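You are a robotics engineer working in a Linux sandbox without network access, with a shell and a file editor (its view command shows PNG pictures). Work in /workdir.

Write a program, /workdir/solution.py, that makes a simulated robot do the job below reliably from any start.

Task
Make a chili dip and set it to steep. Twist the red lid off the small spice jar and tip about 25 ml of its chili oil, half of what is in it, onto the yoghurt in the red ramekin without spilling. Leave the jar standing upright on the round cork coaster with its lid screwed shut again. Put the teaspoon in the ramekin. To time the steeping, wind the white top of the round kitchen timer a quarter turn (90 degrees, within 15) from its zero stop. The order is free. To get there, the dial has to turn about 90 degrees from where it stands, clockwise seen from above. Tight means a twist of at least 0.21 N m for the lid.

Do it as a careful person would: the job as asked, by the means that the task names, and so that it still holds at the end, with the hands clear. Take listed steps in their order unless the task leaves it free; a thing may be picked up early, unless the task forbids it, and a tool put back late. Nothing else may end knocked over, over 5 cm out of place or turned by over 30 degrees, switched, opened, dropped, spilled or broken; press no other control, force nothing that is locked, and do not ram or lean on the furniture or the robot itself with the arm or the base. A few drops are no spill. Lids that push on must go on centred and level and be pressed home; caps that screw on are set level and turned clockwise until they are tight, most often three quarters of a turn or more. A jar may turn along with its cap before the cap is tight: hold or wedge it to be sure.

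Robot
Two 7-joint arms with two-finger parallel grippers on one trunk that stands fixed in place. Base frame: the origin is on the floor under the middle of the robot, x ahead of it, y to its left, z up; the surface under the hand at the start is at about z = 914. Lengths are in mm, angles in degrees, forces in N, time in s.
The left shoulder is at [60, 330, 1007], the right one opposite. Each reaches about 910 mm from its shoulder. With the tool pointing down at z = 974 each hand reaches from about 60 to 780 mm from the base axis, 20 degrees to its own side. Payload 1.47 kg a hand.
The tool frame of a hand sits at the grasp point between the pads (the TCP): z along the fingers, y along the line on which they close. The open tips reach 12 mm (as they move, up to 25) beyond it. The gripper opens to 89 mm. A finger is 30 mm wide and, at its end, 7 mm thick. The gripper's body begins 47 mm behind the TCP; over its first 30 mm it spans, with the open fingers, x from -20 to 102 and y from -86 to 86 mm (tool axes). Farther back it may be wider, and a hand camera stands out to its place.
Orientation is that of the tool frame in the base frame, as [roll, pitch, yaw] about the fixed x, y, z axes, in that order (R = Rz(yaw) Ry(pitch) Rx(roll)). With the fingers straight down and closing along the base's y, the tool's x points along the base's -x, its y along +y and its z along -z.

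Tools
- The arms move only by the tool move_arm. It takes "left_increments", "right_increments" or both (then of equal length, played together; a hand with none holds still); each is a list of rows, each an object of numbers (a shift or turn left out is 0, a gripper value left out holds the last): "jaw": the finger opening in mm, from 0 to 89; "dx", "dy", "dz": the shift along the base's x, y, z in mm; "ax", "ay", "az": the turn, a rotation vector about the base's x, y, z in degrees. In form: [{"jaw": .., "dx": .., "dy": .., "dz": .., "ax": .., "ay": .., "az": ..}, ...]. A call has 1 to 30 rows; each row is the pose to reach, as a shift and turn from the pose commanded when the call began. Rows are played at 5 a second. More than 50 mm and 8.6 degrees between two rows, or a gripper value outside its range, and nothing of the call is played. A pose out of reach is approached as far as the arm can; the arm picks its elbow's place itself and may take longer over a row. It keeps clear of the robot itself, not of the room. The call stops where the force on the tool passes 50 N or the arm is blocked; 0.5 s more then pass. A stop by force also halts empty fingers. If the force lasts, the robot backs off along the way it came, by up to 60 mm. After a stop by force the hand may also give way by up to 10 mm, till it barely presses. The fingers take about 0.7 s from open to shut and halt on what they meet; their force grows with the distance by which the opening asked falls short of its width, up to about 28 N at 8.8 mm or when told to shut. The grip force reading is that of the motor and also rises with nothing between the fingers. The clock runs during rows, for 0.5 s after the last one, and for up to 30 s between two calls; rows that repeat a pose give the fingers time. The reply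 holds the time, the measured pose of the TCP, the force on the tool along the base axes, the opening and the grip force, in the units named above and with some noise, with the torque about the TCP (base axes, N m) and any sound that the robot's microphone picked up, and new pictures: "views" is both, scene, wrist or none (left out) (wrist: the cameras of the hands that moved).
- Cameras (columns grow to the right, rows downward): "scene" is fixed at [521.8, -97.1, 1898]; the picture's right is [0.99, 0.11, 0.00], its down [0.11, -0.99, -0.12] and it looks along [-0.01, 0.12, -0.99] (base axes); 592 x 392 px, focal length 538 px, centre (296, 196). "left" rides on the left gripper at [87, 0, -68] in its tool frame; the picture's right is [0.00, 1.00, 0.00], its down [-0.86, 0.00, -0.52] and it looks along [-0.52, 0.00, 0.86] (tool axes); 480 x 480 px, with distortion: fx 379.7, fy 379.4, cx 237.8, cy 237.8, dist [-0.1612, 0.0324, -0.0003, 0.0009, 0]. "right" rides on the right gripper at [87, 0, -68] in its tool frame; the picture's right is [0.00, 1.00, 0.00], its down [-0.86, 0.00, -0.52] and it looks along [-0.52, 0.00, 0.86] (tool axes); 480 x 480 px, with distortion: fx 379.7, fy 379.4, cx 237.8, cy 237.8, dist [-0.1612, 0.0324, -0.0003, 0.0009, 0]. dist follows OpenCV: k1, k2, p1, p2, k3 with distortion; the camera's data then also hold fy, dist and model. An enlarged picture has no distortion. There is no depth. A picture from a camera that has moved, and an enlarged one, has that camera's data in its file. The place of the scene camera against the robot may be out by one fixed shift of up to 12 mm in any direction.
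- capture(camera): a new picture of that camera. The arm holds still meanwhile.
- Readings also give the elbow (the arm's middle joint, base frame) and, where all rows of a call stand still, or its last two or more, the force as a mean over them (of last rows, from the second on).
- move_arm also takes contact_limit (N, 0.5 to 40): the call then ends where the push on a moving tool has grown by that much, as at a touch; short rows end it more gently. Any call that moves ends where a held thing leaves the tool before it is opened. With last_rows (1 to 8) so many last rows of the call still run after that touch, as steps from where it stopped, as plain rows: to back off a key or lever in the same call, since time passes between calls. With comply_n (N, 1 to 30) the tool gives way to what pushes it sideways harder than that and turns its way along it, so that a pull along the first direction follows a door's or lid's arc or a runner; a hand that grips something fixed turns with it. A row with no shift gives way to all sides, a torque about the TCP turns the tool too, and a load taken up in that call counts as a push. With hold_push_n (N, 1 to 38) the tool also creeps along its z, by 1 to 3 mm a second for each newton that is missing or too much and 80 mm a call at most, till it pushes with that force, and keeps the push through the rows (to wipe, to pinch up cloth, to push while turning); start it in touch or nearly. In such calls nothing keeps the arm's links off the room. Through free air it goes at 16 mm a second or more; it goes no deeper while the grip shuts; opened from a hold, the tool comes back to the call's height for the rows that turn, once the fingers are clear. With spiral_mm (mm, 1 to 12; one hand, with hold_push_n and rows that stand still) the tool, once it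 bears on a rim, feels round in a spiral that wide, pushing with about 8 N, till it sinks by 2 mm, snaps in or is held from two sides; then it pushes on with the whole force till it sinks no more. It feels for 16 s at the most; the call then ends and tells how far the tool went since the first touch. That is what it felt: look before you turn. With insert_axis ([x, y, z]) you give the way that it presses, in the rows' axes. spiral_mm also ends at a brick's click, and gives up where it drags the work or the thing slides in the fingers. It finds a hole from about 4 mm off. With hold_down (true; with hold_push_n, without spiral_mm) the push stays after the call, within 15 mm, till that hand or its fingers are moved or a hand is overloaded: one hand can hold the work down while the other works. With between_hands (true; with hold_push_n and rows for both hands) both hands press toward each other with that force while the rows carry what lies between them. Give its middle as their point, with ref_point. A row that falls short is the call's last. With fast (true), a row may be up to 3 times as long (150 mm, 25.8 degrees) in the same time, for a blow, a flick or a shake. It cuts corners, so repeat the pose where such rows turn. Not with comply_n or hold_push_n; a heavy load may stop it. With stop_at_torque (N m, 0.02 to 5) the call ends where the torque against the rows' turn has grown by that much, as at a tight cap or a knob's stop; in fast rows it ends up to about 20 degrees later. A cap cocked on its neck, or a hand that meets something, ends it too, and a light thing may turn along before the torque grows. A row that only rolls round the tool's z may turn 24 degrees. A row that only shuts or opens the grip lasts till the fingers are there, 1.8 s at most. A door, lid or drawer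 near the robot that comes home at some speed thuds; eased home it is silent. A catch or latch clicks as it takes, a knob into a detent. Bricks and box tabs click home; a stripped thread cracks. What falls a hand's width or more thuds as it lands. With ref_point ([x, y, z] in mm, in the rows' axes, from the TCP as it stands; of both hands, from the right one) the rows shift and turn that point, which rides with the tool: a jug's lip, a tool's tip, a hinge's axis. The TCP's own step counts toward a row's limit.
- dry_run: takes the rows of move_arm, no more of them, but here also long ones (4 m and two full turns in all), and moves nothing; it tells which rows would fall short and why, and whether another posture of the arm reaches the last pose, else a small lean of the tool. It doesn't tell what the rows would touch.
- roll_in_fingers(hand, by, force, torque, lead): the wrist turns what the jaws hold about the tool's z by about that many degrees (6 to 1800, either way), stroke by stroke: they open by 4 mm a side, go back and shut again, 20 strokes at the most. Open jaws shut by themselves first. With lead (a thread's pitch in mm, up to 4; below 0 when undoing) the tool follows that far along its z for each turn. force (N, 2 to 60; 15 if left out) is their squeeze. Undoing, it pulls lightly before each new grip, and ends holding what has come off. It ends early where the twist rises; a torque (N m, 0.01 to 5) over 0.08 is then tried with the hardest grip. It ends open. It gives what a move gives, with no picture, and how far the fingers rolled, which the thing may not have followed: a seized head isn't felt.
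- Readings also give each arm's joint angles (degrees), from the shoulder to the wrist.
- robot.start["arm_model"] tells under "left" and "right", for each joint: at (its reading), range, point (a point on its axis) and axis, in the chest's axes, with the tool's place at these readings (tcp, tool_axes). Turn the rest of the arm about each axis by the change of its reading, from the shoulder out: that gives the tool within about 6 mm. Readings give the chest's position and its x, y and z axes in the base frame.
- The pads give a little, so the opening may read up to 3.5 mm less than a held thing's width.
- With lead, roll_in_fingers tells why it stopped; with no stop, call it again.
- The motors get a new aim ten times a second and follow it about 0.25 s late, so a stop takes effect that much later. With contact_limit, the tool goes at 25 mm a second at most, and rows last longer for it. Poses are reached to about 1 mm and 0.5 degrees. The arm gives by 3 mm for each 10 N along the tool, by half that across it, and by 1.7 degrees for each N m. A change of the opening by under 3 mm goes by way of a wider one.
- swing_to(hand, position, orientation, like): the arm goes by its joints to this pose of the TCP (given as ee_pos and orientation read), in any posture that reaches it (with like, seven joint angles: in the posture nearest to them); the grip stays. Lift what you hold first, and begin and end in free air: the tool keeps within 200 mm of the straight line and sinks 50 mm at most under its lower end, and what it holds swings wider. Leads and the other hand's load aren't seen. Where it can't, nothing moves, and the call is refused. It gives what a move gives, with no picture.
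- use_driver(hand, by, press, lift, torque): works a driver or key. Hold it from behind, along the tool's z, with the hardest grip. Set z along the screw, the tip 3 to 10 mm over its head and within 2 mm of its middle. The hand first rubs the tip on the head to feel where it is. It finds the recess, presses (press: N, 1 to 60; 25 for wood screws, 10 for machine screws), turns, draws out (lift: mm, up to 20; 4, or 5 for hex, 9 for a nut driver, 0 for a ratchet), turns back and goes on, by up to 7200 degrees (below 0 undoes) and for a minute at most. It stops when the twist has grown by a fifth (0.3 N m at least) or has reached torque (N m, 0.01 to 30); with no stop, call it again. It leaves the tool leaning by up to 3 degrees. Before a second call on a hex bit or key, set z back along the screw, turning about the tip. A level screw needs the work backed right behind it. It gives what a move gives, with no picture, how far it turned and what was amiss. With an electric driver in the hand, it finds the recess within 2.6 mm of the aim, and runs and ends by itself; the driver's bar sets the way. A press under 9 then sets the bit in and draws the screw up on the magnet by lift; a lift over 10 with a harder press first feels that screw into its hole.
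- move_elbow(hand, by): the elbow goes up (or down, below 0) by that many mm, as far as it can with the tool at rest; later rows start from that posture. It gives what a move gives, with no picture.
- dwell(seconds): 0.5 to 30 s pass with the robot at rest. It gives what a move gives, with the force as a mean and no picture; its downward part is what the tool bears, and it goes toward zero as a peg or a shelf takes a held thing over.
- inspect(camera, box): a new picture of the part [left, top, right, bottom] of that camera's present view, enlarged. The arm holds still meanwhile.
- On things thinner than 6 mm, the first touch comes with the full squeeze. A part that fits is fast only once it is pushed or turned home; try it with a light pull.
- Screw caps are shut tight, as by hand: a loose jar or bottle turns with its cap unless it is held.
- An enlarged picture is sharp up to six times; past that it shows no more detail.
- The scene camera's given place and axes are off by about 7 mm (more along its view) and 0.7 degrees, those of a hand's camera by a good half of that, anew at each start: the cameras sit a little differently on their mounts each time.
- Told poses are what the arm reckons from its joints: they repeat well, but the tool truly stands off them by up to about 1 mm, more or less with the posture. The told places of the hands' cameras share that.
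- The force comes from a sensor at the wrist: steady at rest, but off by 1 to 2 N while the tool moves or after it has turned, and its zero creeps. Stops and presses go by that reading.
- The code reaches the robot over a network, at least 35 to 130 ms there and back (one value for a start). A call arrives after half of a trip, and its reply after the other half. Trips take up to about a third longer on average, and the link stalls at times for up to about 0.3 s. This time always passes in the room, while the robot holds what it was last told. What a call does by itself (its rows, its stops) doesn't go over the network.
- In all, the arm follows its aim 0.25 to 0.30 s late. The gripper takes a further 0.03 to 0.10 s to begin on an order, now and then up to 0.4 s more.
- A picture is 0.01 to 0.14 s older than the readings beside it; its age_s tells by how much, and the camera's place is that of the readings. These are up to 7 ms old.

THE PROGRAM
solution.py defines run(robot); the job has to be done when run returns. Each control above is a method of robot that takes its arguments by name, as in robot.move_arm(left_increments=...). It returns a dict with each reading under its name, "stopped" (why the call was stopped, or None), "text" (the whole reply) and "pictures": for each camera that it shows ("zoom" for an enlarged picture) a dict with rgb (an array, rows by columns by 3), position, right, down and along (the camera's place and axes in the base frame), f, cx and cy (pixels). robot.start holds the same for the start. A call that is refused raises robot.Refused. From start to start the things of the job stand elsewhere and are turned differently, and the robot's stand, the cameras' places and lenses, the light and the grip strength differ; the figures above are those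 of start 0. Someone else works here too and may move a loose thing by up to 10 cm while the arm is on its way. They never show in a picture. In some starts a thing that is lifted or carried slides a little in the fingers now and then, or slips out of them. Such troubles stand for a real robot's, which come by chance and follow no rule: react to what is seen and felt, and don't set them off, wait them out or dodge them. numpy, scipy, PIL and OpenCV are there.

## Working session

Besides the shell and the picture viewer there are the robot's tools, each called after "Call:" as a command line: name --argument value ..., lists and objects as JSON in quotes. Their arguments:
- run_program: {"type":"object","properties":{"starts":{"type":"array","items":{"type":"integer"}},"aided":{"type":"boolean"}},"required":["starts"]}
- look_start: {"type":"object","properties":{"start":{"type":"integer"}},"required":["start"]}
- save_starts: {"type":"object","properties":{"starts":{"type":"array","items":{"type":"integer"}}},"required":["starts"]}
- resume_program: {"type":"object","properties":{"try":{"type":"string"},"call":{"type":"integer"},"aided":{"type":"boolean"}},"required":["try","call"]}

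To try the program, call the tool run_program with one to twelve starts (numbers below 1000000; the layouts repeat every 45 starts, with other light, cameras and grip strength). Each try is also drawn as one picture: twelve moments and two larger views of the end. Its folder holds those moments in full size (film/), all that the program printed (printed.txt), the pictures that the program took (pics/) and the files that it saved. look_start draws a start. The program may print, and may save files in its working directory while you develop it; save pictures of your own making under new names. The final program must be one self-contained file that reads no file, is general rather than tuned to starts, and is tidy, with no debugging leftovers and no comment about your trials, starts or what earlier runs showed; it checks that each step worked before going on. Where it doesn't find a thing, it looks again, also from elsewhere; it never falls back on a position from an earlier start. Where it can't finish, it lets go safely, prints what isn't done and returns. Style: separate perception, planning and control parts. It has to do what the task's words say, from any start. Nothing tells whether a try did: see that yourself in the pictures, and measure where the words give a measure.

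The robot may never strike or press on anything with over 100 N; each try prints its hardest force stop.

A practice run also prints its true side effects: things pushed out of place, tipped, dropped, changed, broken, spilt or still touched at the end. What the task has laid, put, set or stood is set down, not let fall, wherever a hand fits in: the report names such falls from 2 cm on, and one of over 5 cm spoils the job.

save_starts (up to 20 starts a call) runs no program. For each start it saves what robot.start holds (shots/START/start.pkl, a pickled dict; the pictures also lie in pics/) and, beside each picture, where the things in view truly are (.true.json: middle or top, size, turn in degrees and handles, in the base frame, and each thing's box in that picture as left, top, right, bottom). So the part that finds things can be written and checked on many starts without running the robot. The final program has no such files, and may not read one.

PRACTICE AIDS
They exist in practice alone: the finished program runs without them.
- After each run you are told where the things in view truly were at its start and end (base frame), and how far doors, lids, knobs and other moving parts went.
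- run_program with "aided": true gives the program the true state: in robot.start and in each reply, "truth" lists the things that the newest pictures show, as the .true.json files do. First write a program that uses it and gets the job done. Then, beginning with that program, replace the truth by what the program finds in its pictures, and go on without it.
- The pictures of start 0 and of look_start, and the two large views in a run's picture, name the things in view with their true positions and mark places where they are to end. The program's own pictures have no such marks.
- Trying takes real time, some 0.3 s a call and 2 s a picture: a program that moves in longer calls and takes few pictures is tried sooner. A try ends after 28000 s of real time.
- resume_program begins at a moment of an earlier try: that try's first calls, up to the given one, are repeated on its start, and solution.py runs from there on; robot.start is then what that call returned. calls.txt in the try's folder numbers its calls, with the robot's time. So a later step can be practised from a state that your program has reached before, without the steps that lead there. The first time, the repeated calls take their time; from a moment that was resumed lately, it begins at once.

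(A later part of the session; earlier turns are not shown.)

Call:
run_program --starts '[18,38,30,26,9,35,36,11,41,25,4,19]' --aided true

```text
start 18: the program ran to its end; ended at 466 s after 256 calls; force stops 0; side effects: none; picture: runs/024_start18/film.png
truly, at the start (base frame, mm): spice jar middle [428.0, -130.0, 964.0], turned -30.0 degrees; ramekin middle [349.0, 24.0, 937.0], turned -19.0 degrees; coaster middle [591.0, 115.0, 917.0], turned -18.0 degrees; teaspoon middle [510.0, -22.0, 921.0], turned 154.0 degrees; dial middle [512.0, 376.0, 962.0], turned to 0.0 degrees (shut 0.0, open 355.0); lid middle [428.0, -130.0, 1008.0], turned -30.0 degrees; grass leaves middle [596.0, 408.0, 1092.0], turned to 1.4 degrees (shut -85.0, open 70.0); succulent middle [600.0, -270.0, 966.0], turned 20.0 degrees; kitchen timer middle [512.0, 376.0, 931.0], turned -116.0 degrees; grass leaves middle [644.0, 377.0, 1073.0], turned to 0.3 degrees (shut -85.0, open 70.0); grass leaves middle [675.0, 420.0, 1157.0], turned to 0.0 degrees (shut -85.0, open 70.0); grass leaves middle [621.0, 481.0, 1154.0], turned to 0.8 degrees (shut -85.0, open 70.0); grass leaves middle [655.0, 450.0, 1160.0], turned to 0.0 degrees (shut -85.0, open 70.0); grass leaves middle [598.0, 489.0, 1108.0], turned to 0.8 degrees (shut -85.0, open 70.0); grass leaves middle [717.0, 377.0, 1084.0], turned to 0.1 degrees (shut -85.0, open 70.0); grass leaves middle [730.0, 383.0, 1124.0], turned to 0.2 degrees (shut -85.0, open 70.0)
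truly, at the end (base frame, mm): spice jar middle [590.0, 115.0, 970.0], turned 8.0 degrees; ramekin middle [349.0, 24.0, 937.0], turned -19.0 degrees; coaster middle [591.0, 115.0, 917.0], turned -18.0 degrees; teaspoon middle [381.0, 16.0, 956.0], turned 165.0 degrees; dial middle [485.0, 365.0, 962.0], turned to 89.3 degrees (shut 0.0, open 355.0); grass leaves middle [595.0, 407.0, 1088.0], turned to 3.2 degrees (shut -85.0, open 70.0); grass leaves middle [597.0, 489.0, 1107.0], turned to 1.0 degrees (shut -85.0, open 70.0); grass leaves middle [620.0, 480.0, 1154.0], turned to 1.0 degrees (shut -85.0, open 70.0); kitchen timer middle [485.0, 365.0, 931.0], turned -118.0 degrees; grass leaves middle [655.0, 449.0, 1160.0], turned to 0.1 degrees (shut -85.0, open 70.0); grass leaves middle [644.0, 376.0, 1073.0], turned to 0.4 degrees (shut -85.0, open 70.0); grass leaves middle [675.0, 420.0, 1157.0], turned to 0.1 degrees (shut -85.0, open 70.0); measuring jug middle [600.0, -480.0, 986.0], turned 100.0 degrees; grass leaves middle [674.0, 514.0, 1125.0], turned to 0.1 degrees (shut -85.0, open 70.0); grass leaves middle [668.0, 539.0, 1104.0], turned to 0.1 degrees (shut -85.0, open 70.0)
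truly, parts that move: dial turns from 0 (shut) to 355 (open) degrees: 0 at the start, 0 to 94.7 on the way, 89.3 at the end; grass leaves turns from -85 (shut) to 70 (open) degrees: 1.4 at the start, 0 to 4.4 on the way, 0.1 at the end; grass leaves turns from -85 (shut) to 70 (open) degrees: 0.3 at the start, 0 to 0.4 on the way, 0.1 at the end; grass leaves turns from -85 (shut) to 70 (open) degrees: 0.8 at the start, 0.8 to 1 on the way, 1 at the end; grass leaves turns from -85 (shut) to 70 (open) degrees: 0.1 at the start, 0.1 to 0.3 on the way, 0.3 at the end; grass leaves turns from -85 (shut) to 70 (open) degrees: 0 at the start, 0 to 0.1 on the way, 0.1 at the end; grass leaves turns from -85 (shut) to 70 (open) degrees: 0 at the start, 0 to 0.1 on the way, 0.1 at the end; grass leaves turns from -85 (shut) to 70 (open) degrees: 0.1 at the start, 0.1 to 0.1 on the way, 0.1 at the end
The chili dip is steeping.
sim time 466.1 calls 256 cpu 20

start 38: the program ran to its end; ended at 417 s after 221 calls; force stops 0; side effects: none; picture: runs/024_start38/film.png
truly, at the start (base frame, mm): spice jar middle [352.0, -53.0, 964.0], turned -85.0 degrees; ramekin middle [401.0, -218.0, 937.0], turned -177.0 degrees; coaster middle [732.0, 156.0, 917.0], turned 161.0 degrees; teaspoon middle [457.0, 12.0, 921.0], turned -123.0 degrees; dial middle [289.0, 57.0, 962.0], turned to 0.0 degrees (shut 0.0, open 355.0); lid middle [352.0, -53.0, 1008.0], turned -85.0 degrees; kitchen timer middle [289.0, 57.0, 931.0], turned -58.0 degrees; grass leaves middle [596.0, 308.0, 1092.0], turned to 1.4 degrees (shut -85.0, open 70.0); succulent middle [600.0, -370.0, 966.0], turned 20.0 degrees; grass leaves middle [621.0, 381.0, 1154.0], turned to 0.8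 degrees (shut -85.0, open 70.0); grass leaves middle [644.0, 277.0, 1073.0], turned to 0.3 degrees (shut -85.0, open 70.0); grass leaves middle [598.0, 389.0, 1108.0], turned to 0.8 degrees (shut -85.0, open 70.0); grass leaves middle [655.0, 350.0, 1160.0], turned to 0.0 degrees (shut -85.0, open 70.0); grass leaves middle [675.0, 320.0, 1157.0], turned to 0.0 degrees (shut -85.0, open 70.0)
truly, at the end (base frame, mm): spice jar middle [732.0, 155.0, 970.0], turned 97.0 degrees; ramekin middle [401.0, -218.0, 937.0], turned -177.0 degrees; coaster middle [732.0, 156.0, 917.0], turned 161.0 degrees; teaspoon middle [432.0, -227.0, 956.0], turned 165.0 degrees; dial middle [288.0, 56.0, 962.0], turned to 93.7 degrees (shut 0.0, open 355.0); grass leaves middle [601.0, 405.0, 1107.0], turned to 1.1 degrees (shut -85.0, open 70.0); grass leaves middle [588.0, 325.0, 1091.0], turned to 1.7 degrees (shut -85.0, open 70.0); grass leaves middle [622.0, 394.0, 1154.0], turned to 1.1 degrees (shut -85.0, open 70.0); grass leaves middle [652.0, 358.0, 1160.0], turned to 0.2 degrees (shut -85.0, open 70.0); grass leaves middle [632.0, 287.0, 1073.0], turned to 0.7 degrees (shut -85.0, open 70.0); grass leaves middle [679.0, 420.0, 1125.0], turned to 0.1 degrees (shut -85.0, open 70.0); grass leaves middle [677.0, 446.0, 1104.0], turned to 0.1 degrees (shut -85.0, open 70.0); succulent middle [600.0, -370.0, 966.0], turned 20.0 degrees
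truly, parts that move: dial turns from 0 (shut) to 355 (open) degrees: 0 at the start, 0 to 95.2 on the way, 93.7 at the end; grass leaves turns from -85 (shut) to 70 (open) degrees: 1.4 at the start, 0 to 1.4 on the way, 0.1 at the end; grass leaves turns from -85 (shut) to 70 (open) degrees: 0.8 at the start, 0.8 to 0.9 on the way, 0.9 at the end; grass leaves turns from -85 (shut) to 70 (open) degrees: 0.3 at the start, 0 to 0.3 on the way, 0.3 at the end; grass leaves turns from -85 (shut) to 70 (open) degrees: 0 at the start, 0 to 0 on the way, 0 at the end; grass leaves turns from -85 (shut) to 70 (open) degrees: 0.1 at the start, 0.1 to 12.1 on the way, 0.2 at the end; grass leaves turns from -85 (shut) to 70 (open) degrees: 0 at the start, 0 to 0.1 on the way, 0.1 at the end; grass leaves turns from -85 (shut) to 70 (open) degrees: 0 at the start, 0 to 0.2 on the way, 0.2 at the end
The chili dip is steeping.
sim time 416.8 calls 221 cpu 15

start 30: the program ran to its end; ended at 511 s after 284 calls; force stops 0; side effects: none; picture: runs/024_start30/film.png
truly, at the start (base frame, mm): spice jar middle [583.0, 167.0, 964.0], turned -130.0 degrees; ramekin middle [290.0, -59.0, 937.0], turned -35.0 degrees; coaster middle [601.0, 9.0, 917.0], turned -9.0 degrees; teaspoon middle [488.0, -214.0, 921.0], turned -25.0 degrees; dial middle [459.0, 264.0, 962.0], turned to 0.0 degrees (shut 0.0, open 355.0); grass leaves middle [596.0, 308.0, 1092.0], turned to 1.4 degrees (shut -85.0, open 70.0); kitchen timer middle [459.0, 264.0, 931.0], turned 136.0 degrees; lid middle [583.0, 167.0, 1008.0], turned -130.0 degrees; grass leaves middle [598.0, 389.0, 1108.0], turned to 0.8 degrees (shut -85.0, open 70.0); grass leaves middle [621.0, 381.0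, 1154.0], turned to 0.8 degrees (shut -85.0, open 70.0); grass leaves middle [644.0, 277.0, 1073.0], turned to 0.3 degrees (shut -85.0, open 70.0); grass leaves middle [655.0, 350.0, 1160.0], turned to 0.0 degrees (shut -85.0, open 70.0); grass leaves middle [675.0, 320.0, 1157.0], turned to 0.0 degrees (shut -85.0, open 70.0); grass leaves middle [674.0, 414.0, 1125.0], turned to 0.0 degrees (shut -85.0, open 70.0); grass leaves middle [717.0, 277.0, 1084.0], turned to 0.1 degrees (shut -85.0, open 70.0); grass leaves middle [730.0, 283.0, 1124.0], turned to 0.2 degrees (shut -85.0, open 70.0)
truly, at the end (base frame, mm): spice jar middle [601.0, 9.0, 970.0], turned -140.0 degrees; ramekin middle [290.0, -59.0, 937.0], turned -35.0 degrees; coaster middle [601.0, 9.0, 917.0], turned -9.0 degrees; teaspoon middle [259.0, -68.0, 956.0], turned 14.0 degrees; dial middle [432.0, 253.0, 962.0], turned to 88.9 degrees (shut 0.0, open 355.0); grass leaves middle [598.0, 389.0, 1108.0], turned to 0.8 degrees (shut -85.0, open 70.0); grass leaves middle [621.0, 381.0, 1154.0], turned to 0.8 degrees (shut -85.0, open 70.0); grass leaves middle [596.0, 308.0, 1092.0], turned to 1.4 degrees (shut -85.0, open 70.0); kitchen timer middle [432.0, 253.0, 931.0], turned 134.0 degrees; grass leaves middle [655.0, 350.0, 1160.0], turned to 0.0 degrees (shut -85.0, open 70.0); grass leaves middle [675.0, 320.0, 1157.0], turned to 0.0 degrees (shut -85.0, open 70.0); grass leaves middle [674.0, 414.0, 1125.0], turned to 0.0 degrees (shut -85.0, open 70.0); grass leaves middle [668.0, 440.0, 1105.0], turned to 0.0 degrees (shut -85.0, open 70.0); grass leaves middle [644.0, 277.0, 1073.0], turned to 0.3 degrees (shut -85.0, open 70.0); succulent middle [600.0, -370.0, 966.0], turned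 20.0 degrees
truly, parts that move: dial turns from 0 (shut) to 355 (open) degrees: 0 at the start, 0 to 95.5 on the way, 88.9 at the end; grass leaves turns from -85 (shut) to 70 (open) degrees: 1.4 at the start, 0 to 1.4 on the way, 0 at the end; grass leaves turns from -85 (shut) to 70 (open) degrees: 0.8 at the start, 0.8 to 0.8 on the way, 0.8 at the end; grass leaves turns from -85 (shut) to 70 (open) degrees: 0.3 at the start, 0 to 0.3 on the way, 0.3 at the end; grass leaves turns from -85 (shut) to 70 (open) degrees: 0 at the start, 0 to 0 on the way, 0 at the end; grass leaves turns from -85 (shut) to 70 (open) degrees: 0.1 at the start, 0.1 to 0.2 on the way, 0.1 at the end; grass leaves turns from -85 (shut) to 70 (open) degrees: 0 at the start, 0 to 0 on the way, 0 at the end; grass leaves turns from -85 (shut) to 70 (open) degrees: 0.1 at the start, 0.1 to 0.1 on the way, 0.1 at the end
The chili dip is steeping.
sim time 511.0 calls 284 cpu 19

start 26: the program ran to its end; ended at 557 s after 306 calls; force stops 0; side effects: none; picture: runs/024_start26/film.png
truly, at the start (base frame, mm): spice jar middle [275.0, 222.0, 964.0], turned 52.0 degrees; ramekin middle [448.0, -20.0, 937.0], turned 144.0 degrees; coaster middle [588.0, 260.0, 917.0], turned 25.0 degrees; teaspoon middle [659.0, -45.0, 921.0], turned 62.0 degrees; dial middle [294.0, 15.0, 962.0], turned to 0.0 degrees (shut 0.0, open 355.0); lid middle [275.0, 222.0, 1008.0], turned 52.0 degrees; grass leaves middle [596.0, 408.0, 1092.0], turned to 1.4 degrees (shut -85.0, open 70.0); kitchen timer middle [294.0, 15.0, 931.0], turned 19.0 degrees; succulent middle [600.0, -270.0, 966.0], turned 20.0 degrees; grass leaves middle [644.0, 377.0, 1073.0], turned to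 0.3 degrees (shut -85.0, open 70.0); measuring jug middle [600.0, -480.0, 986.0], turned 100.0 degrees; grass leaves middle [621.0, 481.0, 1154.0], turned to 0.8 degrees (shut -85.0, open 70.0); grass leaves middle [655.0, 450.0, 1160.0], turned to 0.0 degrees (shut -85.0, open 70.0); grass leaves middle [598.0, 489.0, 1108.0], turned to 0.8 degrees (shut -85.0, open 70.0); grass leaves middle [675.0, 420.0, 1157.0], turned to 0.0 degrees (shut -85.0, open 70.0)
truly, at the end (base frame, mm): spice jar middle [589.0, 259.0, 970.0], turned 81.0 degrees; ramekin middle [448.0, -20.0, 937.0], turned 144.0 degrees; coaster middle [588.0, 260.0, 917.0], turned 25.0 degrees; teaspoon middle [462.0, -46.0, 955.0], turned 118.0 degrees; dial middle [295.0, 13.0, 962.0], turned to 92.7 degrees (shut 0.0, open 355.0); grass leaves middle [596.0, 408.0, 1092.0], turned to 1.4 degrees (shut -85.0, open 70.0); grass leaves middle [598.0, 489.0, 1108.0], turned to 0.8 degrees (shut -85.0, open 70.0); grass leaves middle [621.0, 481.0, 1154.0], turned to 0.8 degrees (shut -85.0, open 70.0); grass leaves middle [655.0, 450.0, 1160.0], turned to 0.0 degrees (shut -85.0, open 70.0); grass leaves middle [644.0, 377.0, 1073.0], turned to 0.3 degrees (shut -85.0, open 70.0); grass leaves middle [675.0, 420.0, 1157.0], turned to 0.0 degrees (shut -85.0, open 70.0); lid middle [589.0, 259.0, 1015.0], turned 64.0 degrees; measuring jug middle [600.0, -480.0, 986.0], turned 100.0 degrees
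truly, parts that move: dial turns from 0 (shut) to 355 (open) degrees: 0 at the start, 0 to 94.8 on the way, 92.7 at the end; grass leaves turns from -85 (shut) to 70 (open) degrees: 1.4 at the start, 0 to 1.4 on the way, 0 at the end; grass leaves turns from -85 (shut) to 70 (open) degrees: 0.3 at the start, 0 to 0.3 on the way, 0 at the end; grass leaves turns from -85 (shut) to 70 (open) degrees: 0.8 at the start, 0.8 to 0.8 on the way, 0.8 at the end; grass leaves turns from -85 (shut) to 70 (open) degrees: 0.2 at the start, 0.1 to 0.2 on the way, 0.2 at the end; grass leaves turns from -85 (shut) to 70 (open) degrees: 0 at the start, 0 to 0.1 on the way, 0 at the end; grass leaves turns from -85 (shut) to 70 (open) degrees: 0 at the start, 0 to 0.1 on the way, 0 at the end; grass leaves turns from -85 (shut) to 70 (open) degrees: 0 at the start, 0 to 0 on the way, 0 at the end
The chili dip is steeping.
sim time 557.1 calls 306 cpu 17

start 9: the program ran to its end; ended at 825 s after 485 calls; force stops 0; side effects: none; picture: runs/024_start9/film.png
truly, at the start (base frame, mm): spice jar middle [379.0, 206.0, 964.0], turned -10.0 degrees; ramekin middle [641.0, -57.0, 937.0], turned -37.0 degrees; coaster middle [653.0, 228.0, 917.0], turned 143.0 degrees; teaspoon middle [491.0, -233.0, 921.0], turned 156.0 degrees; dial middle [565.0, 425.0, 962.0], turned to 0.0 degrees (shut 0.0, open 355.0); lid middle [379.0, 206.0, 1008.0], turned -10.0 degrees
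truly, at the end (base frame, mm): spice jar middle [656.0, 228.0, 970.0], turned 14.0 degrees; ramekin middle [641.0, -57.0, 937.0], turned -37.0 degrees; coaster middle [655.0, 228.0, 917.0], turned 142.0 degrees; teaspoon middle [674.0, -64.0, 956.0], turned 165.0 degrees; dial middle [537.0, 424.0, 962.0], turned to 83.6 degrees (shut 0.0, open 355.0); grass leaves middle [643.0, 448.0, 1105.0], turned to 1.9 degrees (shut -85.0, open 70.0); grass leaves middle [666.0, 447.0, 1153.0], turned to 1.7 degrees (shut -85.0, open 70.0); kitchen timer middle [537.0, 424.0, 931.0], turned -98.0 degrees; grass leaves middle [667.0, 370.0, 1091.0], turned to 2.1 degrees (shut -85.0, open 70.0); grass leaves middle [709.0, 428.0, 1160.0], turned to 0.6 degrees (shut -85.0, open 70.0)
truly, parts that move: dial turns from 0 (shut) to 355 (open) degrees: 0 at the start, 0 to 94.4 on the way, 83.6 at the end; grass leaves turns from -85 (shut) to 70 (open) degrees: 1.4 at the start, 0 to 1.5 on the way, 0.1 at the end; grass leaves turns from -85 (shut) to 70 (open) degrees: 0.8 at the start, 0.8 to 0.8 on the way, 0.8 at the end; grass leaves turns from -85 (shut) to 70 (open) degrees: 0.3 at the start, 0 to 0.4 on the way, 0.4 at the end; grass leaves turns from -85 (shut) to 70 (open) degrees: 0.2 at the start, 0.1 to 0.2 on the way, 0.1 at the end; grass leaves turns from -85 (shut) to 70 (open) degrees: 0 at the start, 0 to 0.1 on the way, 0 at the end; grass leaves turns from -85 (shut) to 70 (open) degrees: 0 at the start, 0 to 0 on the way, 0 at the end; top peninsula stack drawer slides from 0 (shut) to 380 (open) mm: 0 at the start, 0 to 0 on the way, 0 at the end
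Trouble: too little oil shows in the ramekin
Trouble: too little oil shows in the ramekin
Trouble: too little oil shows in the ramekin
Trouble: too little oil shows in the ramekin
Trouble: the jar does not stand on the coaster
Trouble: the jar does not stand on the coaster
Trouble: the jar does not stand on the coaster
Trouble: the timer is not where it was to be slid
Not done: pouring the oil
sim time 825.3 calls 485 cpu 28

start 35: the program ran to its end; ended at 604 s after 337 calls; force stops 0; side effects: vase tipped; grass tipped; grass was pushed out of place; timer was pushed out of place; vase was pushed out of place; picture: runs/024_start35/film.png
truly, at the start (base frame, mm): spice jar middle [281.0, -2.0, 964.0], turned 19.0 degrees; ramekin middle [322.0, -156.0, 937.0], turned -116.0 degrees; coaster middle [489.0, -34.0, 917.0], turned 178.0 degrees; teaspoon middle [557.0, -197.0, 921.0], turned 126.0 degrees; dial middle [520.0, 307.0, 962.0], turned to 0.0 degrees (shut 0.0, open 355.0); lid middle [281.0, -2.0, 1008.0], turned 19.0 degrees; succulent middle [600.0, -370.0, 966.0], turned 20.0 degrees; grass leaves middle [596.0, 308.0, 1092.0], turned to 1.4 degrees (shut -85.0, open 70.0); grass leaves middle [644.0, 277.0, 1073.0], turned to 0.3 degrees (shut -85.0, open 70.0); grass leaves middle [621.0, 381.0, 1154.0], turned to 0.8 degrees (shut -85.0, open 70.0)
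truly, at the end (base frame, mm): spice jar middle [489.0, -34.0, 970.0], turned 51.0 degrees; ramekin middle [322.0, -156.0, 937.0], turned -116.0 degrees; coaster middle [489.0, -34.0, 917.0], turned 178.0 degrees; teaspoon middle [348.0, -178.0, 956.0], turned 135.0 degrees; dial middle [428.0, 196.0, 962.0], turned to 82.6 degrees (shut 0.0, open 355.0); grass leaves middle [450.0, 360.0, 1065.0], turned to -1.6 degrees (shut -85.0, open 70.0); grass leaves middle [436.0, 373.0, 1035.0], turned to 1.1 degrees (shut -85.0, open 70.0); grass leaves middle [428.0, 398.0, 1028.0], turned to -17.6 degrees (shut -85.0, open 70.0); grass leaves middle [412.0, 318.0, 1024.0], turned to -20.1 degrees (shut -85.0, open 70.0); grass leaves middle [430.0, 393.0, 1018.0], turned to -38.1 degrees (shut -85.0, open 70.0); grass leaves middle [504.0, 330.0, 1101.0], turned to -2.9 degrees (shut -85.0, open 70.0); grass leaves middle [511.0, 331.0, 1095.0], turned to -3.7 degrees (shut -85.0, open 70.0); grass leaves middle [490.0, 410.0, 1039.0], turned to -58.5 degrees (shut -85.0, open 70.0); grass leaves middle [516.0, 294.0, 1080.0], turned to -1.8 degrees (shut -85.0, open 70.0); grass leaves middle [463.0, 266.0, 1037.0], turned to -1.6 degrees (shut -85.0, open 70.0); grass leaves middle [558.0, 385.0, 1096.0], turned to -4.1 degrees (shut -85.0, open 70.0)
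truly, parts that move: dial turns from 0 (shut) to 355 (open) degrees: 0 at the start, 0 to 96.2 on the way, 82.6 at the end; grass leaves turns from -85 (shut) to 70 (open) degrees: 1.4 at the start, 0 to 12.1 on the way, 0.1 at the end; grass leaves turns from -85 (shut) to 70 (open) degrees: 0.3 at the start, 0 to 0.4 on the way, 0.1 at the end; grass leaves turns from -85 (shut) to 70 (open) degrees: 0.8 at the start, 0.8 to 1.7 on the way, 1.7 at the end; grass leaves turns from -85 (shut) to 70 (open) degrees: 0 at the start, 0 to 0.1 on the way, 0.1 at the end; grass leaves turns from -85 (shut) to 70 (open) degrees: 0.1 at the start, 0.1 to 0.2 on the way, 0.1 at the end; grass leaves turns from -85 (shut) to 70 (open) degrees: 0 at the start, 0 to 0 on the way, 0 at the end; grass leaves turns from -85 (shut) to 70 (open) degrees: 0.1 at the start, 0.1 to 0.1 on the way, 0.1 at the end
Trouble: the left hand was stopped: stopped in row 3 (left hand): the held thing left the tool; the commanded pose is now the measured one
Trouble: the timer is not where it was to be slid
Trouble: the right hand met something above the timer
Trouble: the right hand met something above the timer
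Trouble: the right hand met something above the timer
Not done: putting the timer back
sim time 604.1 calls 337 cpu 25

start 36: the program ran to its end; ended at 636 s after 340 calls; force stops 0; side effects: none; picture: runs/024_start36/film.png
truly, at the start (base frame, mm): spice jar middle [461.0, 135.0, 964.0], turned -98.0 degrees; ramekin middle [414.0, -224.0, 937.0], turned -66.0 degrees; coaster middle [611.0, 245.0, 917.0], turned -150.0 degrees; teaspoon middle [650.0, -103.0, 921.0], turned -137.0 degrees; dial middle [575.0, 413.0, 962.0], turned to 0.0 degrees (shut 0.0, open 355.0); lid middle [461.0, 135.0, 1008.0], turned -98.0 degrees; grass leaves middle [646.0, 408.0, 1092.0], turned to 1.4 degrees (shut -85.0, open 70.0); grass leaves middle [694.0, 377.0, 1073.0], turned to 0.3 degrees (shut -85.0, open 70.0); grass leaves middle [671.0, 481.0, 1154.0], turned to 0.8 degrees (shut -85.0, open 70.0); grass leaves middle [648.0, 489.0, 1108.0], turned to 0.8 degrees (shut -85.0, open 70.0)
truly, at the end (base frame, mm): spice jar middle [611.0, 244.0, 970.0], turned -70.0 degrees; ramekin middle [414.0, -224.0, 937.0], turned -66.0 degrees; coaster middle [611.0, 245.0, 917.0], turned -150.0 degrees; teaspoon middle [414.0, -258.0, 956.0], turned 90.0 degrees; dial middle [548.0, 410.0, 962.0], turned to 89.6 degrees (shut 0.0, open 355.0); grass leaves middle [665.0, 453.0, 1136.0], turned to 0.1 degrees (shut -85.0, open 70.0); kitchen timer middle [548.0, 410.0, 931.0], turned 100.0 degrees; grass leaves middle [686.0, 374.0, 1123.0], turned to 1.4 degrees (shut -85.0, open 70.0); grass leaves middle [699.0, 457.0, 1176.0], turned to -0.1 degrees (shut -85.0, open 70.0); lid middle [611.0, 244.0, 1015.0], turned -47.0 degrees
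truly, parts that move: dial turns from 0 (shut) to 355 (open) degrees: 0 at the start, 0 to 96.1 on the way, 89.6 at the end; grass leaves turns from -85 (shut) to 70 (open) degrees: 1.4 at the start, 0 to 1.4 on the way, 0 at the end; grass leaves turns from -85 (shut) to 70 (open) degrees: 0.3 at the start, 0 to 0.3 on the way, 0 at the end; grass leaves turns from -85 (shut) to 70 (open) degrees: 0.8 at the start, 0.8 to 1.7 on the way, 0.8 at the end; grass leaves turns from -85 (shut) to 70 (open) degrees: 0.2 at the start, 0.1 to 0.2 on the way, 0.1 at the end; grass leaves turns from -85 (shut) to 70 (open) degrees: 0 at the start, 0 to 0 on the way, 0 at the end; grass leaves turns from -85 (shut) to 70 (open) degrees: 0 at the start, 0 to 0 on the way, 0 at the end; top peninsula stack drawer slides from 0 (shut) to 380 (open) mm: 0 at the start, 0 to 0 on the way, 0 at the end
The chili dip is steeping.
sim time 635.8 calls 340 cpu 23

start 11: the program ran to its end; ended at 474 s after 257 calls; force stops 0; side effects: none; picture: runs/024_start11/film.png
truly, at the start (base frame, mm): spice jar middle [465.0, -163.0, 964.0], turned 141.0 degrees; ramekin middle [405.0, -1.0, 937.0], turned 125.0 degrees; coaster middle [651.0, 8.0, 917.0], turned 58.0 degrees; teaspoon middle [595.0, -195.0, 921.0], turned 178.0 degrees; dial middle [504.0, 358.0, 962.0], turned to 0.0 degrees (shut 0.0, open 355.0); lid middle [465.0, -163.0, 1008.0], turned 141.0 degrees; grass leaves middle [646.0, 358.0, 1092.0], turned to 1.4 degrees (shut -85.0, open 70.0); kitchen timer middle [504.0, 358.0, 931.0], turned -97.0 degrees; grass leaves middle [694.0, 327.0, 1073.0], turned to 0.3 degrees (shut -85.0, open 70.0); succulent middle [650.0, -320.0, 966.0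], turned 20.0 degrees; grass leaves middle [671.0, 431.0, 1154.0], turned to 0.8 degrees (shut -85.0, open 70.0); grass leaves middle [648.0, 439.0, 1108.0], turned to 0.8 degrees (shut -85.0, open 70.0)
truly, at the end (base frame, mm): spice jar middle [651.0, 8.0, 970.0], turned 178.0 degrees; ramekin middle [405.0, -1.0, 937.0], turned 125.0 degrees; coaster middle [651.0, 8.0, 917.0], turned 58.0 degrees; teaspoon middle [431.0, 12.0, 955.0], turned -151.0 degrees; dial middle [477.0, 355.0, 962.0], turned to 90.4 degrees (shut 0.0, open 355.0); kitchen timer middle [477.0, 355.0, 931.0], turned -99.0 degrees; grass leaves middle [648.0, 439.0, 1108.0], turned to 0.8 degrees (shut -85.0, open 70.0); grass leaves middle [646.0, 358.0, 1092.0], turned to 1.4 degrees (shut -85.0, open 70.0); grass leaves middle [671.0, 431.0, 1154.0], turned to 0.8 degrees (shut -85.0, open 70.0); grass leaves middle [705.0, 400.0, 1160.0], turned to 0.0 degrees (shut -85.0, open 70.0)
truly, parts that move: dial turns from 0 (shut) to 355 (open) degrees: 0 at the start, 0 to 95.6 on the way, 90.4 at the end; grass leaves turns from -85 (shut) to 70 (open) degrees: 1.4 at the start, 0 to 1.4 on the way, 0 at the end; grass leaves turns from -85 (shut) to 70 (open) degrees: 0.3 at the start, 0 to 0.3 on the way, 0 at the end; grass leaves turns from -85 (shut) to 70 (open) degrees: 0.8 at the start, 0.8 to 0.8 on the way, 0.8 at the end; grass leaves turns from -85 (shut) to 70 (open) degrees: 0.1 at the start, 0.1 to 0.2 on the way, 0.1 at the end; grass leaves turns from -85 (shut) to 70 (open) degrees: 0 at the start, 0 to 0 on the way, 0 at the end; grass leaves turns from -85 (shut) to 70 (open) degrees: 0 at the start, 0 to 0 on the way, 0 at the end; top peninsula stack drawer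 slides from 0 (shut) to 380 (open) mm: 0 at the start, 0 to 0 on the way, 0 at the end
The chili dip is steeping.
sim time 473.5 calls 257 cpu 18

start 41: the program ran to its end; ended at 401 s after 211 calls; force stops 0; side effects: spice jar/cap is still touched; picture: runs/024_start41/film.png
truly, at the start (base frame, mm): spice jar middle [534.0, 35.0, 964.0], turned -66.0 degrees; ramekin middle [529.0, -321.0, 937.0], turned 91.0 degrees; coaster middle [555.0, -176.0, 917.0], turned -49.0 degrees; teaspoon middle [661.0, -232.0, 921.0], turned -86.0 degrees; dial middle [385.0, 70.0, 962.0], turned to 0.0 degrees (shut 0.0, open 355.0); kitchen timer middle [385.0, 70.0, 931.0], turned -14.0 degrees; lid middle [534.0, 35.0, 1008.0], turned -66.0 degrees; grass leaves middle [646.0, 308.0, 1092.0], turned to 1.4 degrees (shut -85.0, open 70.0)
truly, at the end (base frame, mm): spice jar middle [556.0, -175.0, 970.0], turned -23.0 degrees; ramekin middle [529.0, -321.0, 937.0], turned 91.0 degrees; coaster middle [555.0, -176.0, 917.0], turned -49.0 degrees; teaspoon middle [550.0, -301.0, 955.0], turned -135.0 degrees; dial middle [385.0, 69.0, 962.0], turned to 94.5 degrees (shut 0.0, open 355.0); grass leaves middle [648.0, 389.0, 1108.0], turned to 0.8 degrees (shut -85.0, open 70.0); grass leaves middle [671.0, 381.0, 1154.0], turned to 0.8 degrees (shut -85.0, open 70.0); grass leaves middle [646.0, 308.0, 1092.0], turned to 1.4 degrees (shut -85.0, open 70.0); grass leaves middle [705.0, 350.0, 1160.0], turned to 0.0 degrees (shut -85.0, open 70.0)
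truly, parts that move: dial turns from 0 (shut) to 355 (open) degrees: 0 at the start, 0 to 96.4 on the way, 94.5 at the end; grass leaves turns from -85 (shut) to 70 (open) degrees: 1.4 at the start, 1.4 to 1.4 on the way, 1.4 at the end; grass leaves turns from -85 (shut) to 70 (open) degrees: 0.8 at the start, 0.8 to 0.8 on the way, 0.8 at the end; grass leaves turns from -85 (shut) to 70 (open) degrees: 1.4 at the start, 0 to 1.4 on the way, 0 at the end; grass leaves turns from -85 (shut) to 70 (open) degrees: 0.3 at the start, 0 to 0.3 on the way, 0.3 at the end; grass leaves turns from -85 (shut) to 70 (open) degrees: 0.1 at the start, 0.1 to 0.2 on the way, 0.1 at the end; grass leaves turns from -85 (shut) to 70 (open) degrees: 0 at the start, 0 to 0 on the way, 0 at the end; grass leaves turns from -85 (shut) to 70 (open) degrees: 0 at the start, 0 to 0 on the way, 0 at the end
Trouble: the lid slipped out of the left hand
Trouble: the lid is no longer in the hand
Trouble: the lid is no longer in the hand
Trouble: the lid is no longer in the hand
Not done: screwing the lid on
sim time 400.6 calls 211 cpu 17

start 25: the program ran to its end; ended at 596 s after 342 calls; force stops 0; side effects: none; picture: runs/024_start25/film.png
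truly, at the start (base frame, mm): spice jar middle [495.0, -187.0, 964.0], turned 20.0 degrees; ramekin middle [334.0, -160.0, 937.0], turned -174.0 degrees; coaster middle [569.0, 24.0, 917.0], turned 20.0 degrees; teaspoon middle [596.0, -127.0, 921.0], turned 81.0 degrees; dial middle [623.0, 173.0, 962.0], turned to 0.0 degrees (shut 0.0, open 355.0); lid middle [495.0, -187.0, 1008.0], turned 20.0 degrees; grass leaves middle [596.0, 308.0, 1092.0], turned to 1.4 degrees (shut -85.0, open 70.0); grass leaves middle [644.0, 277.0, 1073.0], turned to 0.3 degrees (shut -85.0, open 70.0)
truly, at the end (base frame, mm): spice jar middle [568.0, 22.0, 970.0], turned 12.0 degrees; ramekin middle [334.0, -160.0, 937.0], turned -174.0 degrees; coaster middle [569.0, 24.0, 917.0], turned 20.0 degrees; teaspoon middle [334.0, -195.0, 957.0], turned 91.0 degrees; dial middle [613.0, 148.0, 962.0], turned to 88.8 degrees (shut 0.0, open 355.0); grass leaves middle [589.0, 322.0, 1089.0], turned to 2.7 degrees (shut -85.0, open 70.0); grass leaves middle [634.0, 285.0, 1073.0], turned to 0.6 degrees (shut -85.0, open 70.0); succulent middle [600.0, -370.0, 966.0], turned 20.0 degrees
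truly, parts that move: dial turns from 0 (shut) to 355 (open) degrees: 0 at the start, 0 to 95.8 on the way, 88.8 at the end; grass leaves turns from -85 (shut) to 70 (open) degrees: 1.4 at the start, 0 to 6.1 on the way, 3.2 at the end; grass leaves turns from -85 (shut) to 70 (open) degrees: 0.3 at the start, 0 to 0.3 on the way, 0.3 at the end; grass leaves turns from -85 (shut) to 70 (open) degrees: 0.1 at the start, 0.1 to 0.2 on the way, 0.1 at the end; grass leaves turns from -85 (shut) to 70 (open) degrees: 0 at the start, 0 to 0.1 on the way, 0 at the end; grass leaves turns from -85 (shut) to 70 (open) degrees: 0.1 at the start, 0.1 to 0.2 on the way, 0.2 at the end; grass leaves turns from -85 (shut) to 70 (open) degrees: 0.8 at the start, 0.8 to 0.9 on the way, 0.9 at the end; grass leaves turns from -85 (shut) to 70 (open) degrees: 0 at the start, 0 to 0.1 on the way, 0.1 at the end
Trouble: the timer is not where it was to be slid
The chili dip is steeping.
sim time 596.1 calls 342 cpu 22

start 4: the program ran to its end; ended at 504 s after 276 calls; force stops 0; side effects: none; picture: runs/024_start4/film.png
truly, at the start (base frame, mm): spice jar middle [483.0, 96.0, 964.0], turned -18.0 degrees; ramekin middle [473.0, -285.0, 937.0], turned -157.0 degrees; coaster middle [463.0, -130.0, 917.0], turned 13.0 degrees; teaspoon middle [730.0, -244.0, 921.0], turned -83.0 degrees; dial middle [385.0, 358.0, 962.0], turned to 0.0 degrees (shut 0.0, open 355.0); lid middle [483.0, 96.0, 1008.0], turned -18.0 degrees; grass leaves middle [596.0, 358.0, 1092.0], turned to 1.4 degrees (shut -85.0, open 70.0); succulent middle [600.0, -320.0, 966.0], turned 20.0 degrees; kitchen timer middle [385.0, 358.0, 931.0], turned 108.0 degrees
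truly, at the end (base frame, mm): spice jar middle [462.0, -130.0, 970.0], turned -25.0 degrees; ramekin middle [473.0, -285.0, 937.0], turned -157.0 degrees; coaster middle [463.0, -130.0, 917.0], turned 13.0 degrees; teaspoon middle [490.0, -258.0, 956.0], turned -119.0 degrees; dial middle [357.0, 356.0, 962.0], turned to 88.9 degrees (shut 0.0, open 355.0); kitchen timer middle [357.0, 356.0, 931.0], turned 105.0 degrees; grass leaves middle [598.0, 439.0, 1108.0], turned to 0.8 degrees (shut -85.0, open 70.0); grass leaves middle [596.0, 358.0, 1092.0], turned to 1.4 degrees (shut -85.0, open 70.0); grass leaves middle [621.0, 431.0, 1154.0], turned to 0.8 degrees (shut -85.0, open 70.0); grass leaves middle [655.0, 400.0, 1160.0], turned to 0.0 degrees (shut -85.0, open 70.0); lid middle [462.0, -130.0, 1015.0], turned -13.0 degrees; grass leaves middle [675.0, 370.0, 1157.0], turned to 0.0 degrees (shut -85.0, open 70.0); grass leaves middle [644.0, 327.0, 1073.0], turned to 0.3 degrees (shut -85.0, open 70.0); grass leaves middle [668.0, 490.0, 1105.0], turned to 0.0 degrees (shut -85.0, open 70.0); measuring jug middle [600.0, -530.0, 986.0], turned 100.0 degrees
truly, parts that move: dial turns from 0 (shut) to 355 (open) degrees: 0 at the start, 0 to 95.4 on the way, 88.9 at the end; grass leaves turns from -85 (shut) to 70 (open) degrees: 1.4 at the start, 1.4 to 1.4 on the way, 1.4 at the end; grass leaves turns from -85 (shut) to 70 (open) degrees: 0.8 at the start, 0.8 to 0.8 on the way, 0.8 at the end; grass leaves turns from -85 (shut) to 70 (open) degrees: 1.4 at the start, 0 to 1.4 on the way, 0 at the end; grass leaves turns from -85 (shut) to 70 (open) degrees: 0 at the start, 0 to 0.3 on the way, 0.3 at the end; grass leaves turns from -85 (shut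) to 70 (open) degrees: 0 at the start, 0 to 0 on the way, 0 at the end; grass leaves turns from -85 (shut) to 70 (open) degrees: 0.1 at the start, 0.1 to 0.2 on the way, 0.1 at the end; grass leaves turns from -85 (shut) to 70 (open) degrees: 0 at the start, 0 to 0.1 on the way, 0 at the end
The chili dip is steeping.
sim time 504.1 calls 276 cpu 19

start 19: the program ran to its end; ended at 537 s after 295 calls; force stops 0; side effects: none; picture: runs/024_start19/film.png
truly, at the start (base frame, mm): spice jar middle [399.0, 112.0, 964.0], turned 82.0 degrees; ramekin middle [430.0, -209.0, 937.0], turned -17.0 degrees; coaster middle [559.0, -6.0, 917.0], turned -162.0 degrees; teaspoon middle [624.0, 118.0, 921.0], turned 170.0 degrees; dial middle [438.0, 238.0, 962.0], turned to 0.0 degrees (shut 0.0, open 355.0); lid middle [399.0, 112.0, 1008.0], turned 82.0 degrees; kitchen timer middle [438.0, 238.0, 931.0], turned 173.0 degrees; grass leaves middle [646.0, 358.0, 1092.0], turned to 1.4 degrees (shut -85.0, open 70.0); grass leaves middle [694.0, 327.0, 1073.0], turned to 0.3 degrees (shut -85.0, open 70.0); grass leaves middle [648.0, 439.0, 1108.0], turned to 0.8 degrees (shut -85.0, open 70.0); grass leaves middle [725.0, 370.0, 1157.0], turned to 0.0 degrees (shut -85.0, open 70.0)
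truly, at the end (base frame, mm): spice jar middle [559.0, -6.0, 970.0], turned 82.0 degrees; ramekin middle [430.0, -209.0, 937.0], turned -17.0 degrees; coaster middle [559.0, -6.0, 917.0], turned -162.0 degrees; teaspoon middle [454.0, -223.0, 955.0], turned 150.0 degrees; dial middle [439.0, 238.0, 962.0], turned to 92.4 degrees (shut 0.0, open 355.0); kitchen timer middle [439.0, 238.0, 931.0], turned 172.0 degrees; grass leaves middle [646.0, 358.0, 1092.0], turned to 1.4 degrees (shut -85.0, open 70.0)
truly, parts that move: dial turns from 0 (shut) to 355 (open) degrees: 0 at the start, 0 to 95.6 on the way, 92.4 at the end; grass leaves turns from -85 (shut) to 70 (open) degrees: 1.4 at the start, 0 to 1.4 on the way, 1.4 at the end; grass leaves turns from -85 (shut) to 70 (open) degrees: 0.3 at the start, 0 to 0.3 on the way, 0 at the end; grass leaves turns from -85 (shut) to 70 (open) degrees: 0.8 at the start, 0.8 to 0.8 on the way, 0.8 at the end; grass leaves turns from -85 (shut) to 70 (open) degrees: 0.2 at the start, 0.1 to 0.2 on the way, 0.2 at the end; grass leaves turns from -85 (shut) to 70 (open) degrees: 0 at the start, 0 to 0 on the way, 0 at the end; grass leaves turns from -85 (shut) to 70 (open) degrees: 0.1 at the start, 0.1 to 0.1 on the way, 0.1 at the end; grass leaves turns from -85 (shut) to 70 (open) degrees: 0 at the start, 0 to 0 on the way, 0 at the end
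Trouble: the teaspoon slipped out of the left hand
The chili dip is steeping.
sim time 537.5 calls 295 cpu 21
```

```bash
cd /workdir; cat > dev/lg.sh <<'EOF'
#!/bin/bash
# lg.sh run from to [width]
awk -v a="$2" -v b="$3" 'index($0,a){f=1} f&&b!=""&&index($0,b){exit} f' /workdir/runs/$1/log.txt | sed 's/stopped in row \([0-9]*\) ([a-z ]*): \(.\{0,30\}\).*/STOP\1 \2/; s/ j7 [-0-9.]*//; s/ T\[[^]]*\]//; s/y0z\[ 0.   0.  57.3\]//; s/z\[ 0.   0.  57.3\]//; s/  */ /g' | cut -c1-${4:-170}
EOF
chmod +x dev/lg.sh; dev/lg.sh 024_start9 "> pour()" "> shut()" | grep -vE "^ [0-9]+ t|dwell|held|note\(" | head -60;  dev/lg.sh 024_start9 "> stand_on_coaster()" "> free_hands" | grep -vE "^ [0-9]+ t|dwell|held|note\((coaster|ramekin|timer)" | head -50
```

```text
> pour()
> approach(ramekin, (.))
< choose = (right,opt(0 P[ 635.1 -55. 1060.5]y-15s[ -0. -35.] w40 m118))
 85 capture right t166
< note_near(ramekin) = P[642.9 -57.4 914. ]
< approach = (right,P[ 635.4 -55.4 1060.5]y-15s[ -0. -35.])
 87 capture right t167
 88 inspect right t167
< note_near(ramekin) = P[643.2 -57.4 914. ]
< read_level = 17.40
> tip(-14.89, 81.00)
 91 capture right t171
 99 capture right t193
 SLID spice jar in right off [3.5 0.5 3.7] tilt 53 expected 55
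 100 inspect right t193
 SLID spice jar in right off [3.5 0.5 3.7] tilt 53 expected 55
< note_near(ramekin) = P[643.1 -57.2 914. ]
< read_level = 21.40
> tip(-14.89, 84.33)
 103 capture right t197
 SLID spice jar in right off [5.6 0. 5.6] tilt 62 expected 66
 111 capture right t218
 SLID spice jar in right off [8.1 0.1 7.5] tilt 49 expected 55
 112 inspect right t218
 SLID spice jar in right off [8.1 0.1 7.5] tilt 49 expected 55
< note_near(ramekin) = P[643.1 -57.2 914. ]
< read_level = 21.40
> tip(-14.89, 87.50)
 115 capture right t222
 SLID spice jar in right off [8.3 0.5 8.6] tilt 60 expected 66
 123 capture right t244
 SLID spice jar in right off [8.2 0.2 7.6] tilt 49 expected 55
 124 inspect right t244
 SLID spice jar in right off [8.2 0.2 7.6] tilt 49 expected 55
< note_near(ramekin) = P[643.1 -57.2 914. ]
< read_level = 22.40
! pour Trouble('too little oil shows in the ramekin')
> withdraw()
> pour()
> approach(ramekin, (.))
< choose = (right,opt(0 P[ 635.6 -55.2 1060.5]y-15s[ -0. -35.] w40 m117))
 129 capture right t247
 SLID spice jar in right off [8.1 0.2 7.5] tilt 49 expected 55
< note_near(ramekin) = P[643.3 -57.3 914. ]
< approach = (right,P[ 635.8 -55.3 1060.5]y-15s[ -0. -35.])
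 131 capture right t248
 SLID spice jar in right off [8.1 0.1 7.5] tilt 49 expected 55
 132 inspect right t248
 SLID spice jar in right off [8.1 0.1 7.5] tilt 49 expected 55
< note_near(ramekin) = P[643.3 -57.3 914. ]
< read_level = 22.15
! pour Trouble('too little oil shows in the ramekin')
> withdraw()
> pour()
> approach(ramekin, (.))
< choose = (right,opt(0 P[ 635.8 -55.3 1060.5]y-15s[ -0. -35.] w40 m117))
 137 capture right t251
 SLID spice jar in right off [8.1 0.2 7.5] tilt 49 expected 55
< note_near(ramekin) = P[643.3 -57.3 914. ]
< approach = (right,P[ 635.8 -55.3 1060.5]y-15s[ -0. -35.])
> stand_on_coaster()
> hand_back()
> present()
 190 capture right t339
 SLID spice jar in right off [8. 0. 7.9] tilt 2 expected 1
> reach_for_lid()
> grasp(left, P[ 513.8 36.5 1157.2]y82s[0. 0.], jar, 39.00)
> approach(coaster, (.,.))
< choose = (left,opt(0 P[ 653.5 228.9 1030.2]y97s[0. 0.] w107 m46))
< clear_look(left, [653.7 227.6 914. ], 60.00, [[ 0.1 -1. 0. ] [-1. -0.1 0. ] [ 0. 0. -1. ]]) = P[ 562.8 229.1 1105.5]y97s[0. 0.]
 202 capture left t360
< note_near(timer) = None
< note_near(coaster) = P[653.2 228.1 914. ]
 205 capture left t365
< note_near(timer) = P[566.4 426.5 914. ]
< note_near(coaster) = P[653.1 228. 914. ]
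< approach = (left,P[ 652.9 229.3 1030.2]y97s[0. 0.])
> set_down(left, P[ 652.9 229.3 1030.2]y97s[0. 0.])
 213 capture left t377
 MOVED spice jar [654. 230. 995.] -> [680. 231. 970.] tilt 0
 MOVED lid [ 653. 231. 1040.] -> [ 680. 231. 1015.] tilt 0
< note_near(coaster) = P[653.4 228.2 914. ]
< note_near(timer) = P[564.5 426.7 914. ]
< note(jar) = P[680.3 231.5 920. ]
< note_near(jar) = P[680.3 231.5 920. ]
! stand_on_coaster Trouble('the jar does not stand on the coaster')
> withdraw()
> stand_on_coaster()
> hand_back()
> present()
> fetch_standing()
> approach(jar, (.,.))
< choose = (left,opt(1 P[ 680.3 231.5 1029. ]y101s[0. 0.] w110 m23))
 220 capture left t388
< note_near(coaster) = P[653.1 228.6 914. ]
< note_near(timer) = P[564.3 427.2 914. ]
< note(jar) = P[679.9 231.7 920. ]
< note_near(jar) = P[679.9 231.7 920. ]
 224 capture left t393
< note_near(coaster) = P[653.1 228.3 914. ]
< note_near(timer) = P[563.8 427.8 914. ]
< note(jar) = P[679.7 231.6 920. ]
< note_near(jar) = P[679.7 231.6 920. ]
< approach = (left,P[ 679.7 231.6 1029. ]y101s[0. 0.])
> grasp(left, P[ 679.7 231.6 1029. ]y101s[0. 0.], jar's lid, 39.00)
 in leaves 2
 in leaves 2
> grasp(right, P[ 500. 40. 1105.]y-8s[ -0. -90.], jar, 42.00)
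 237 capture right t419
> reach_for_lid()
```

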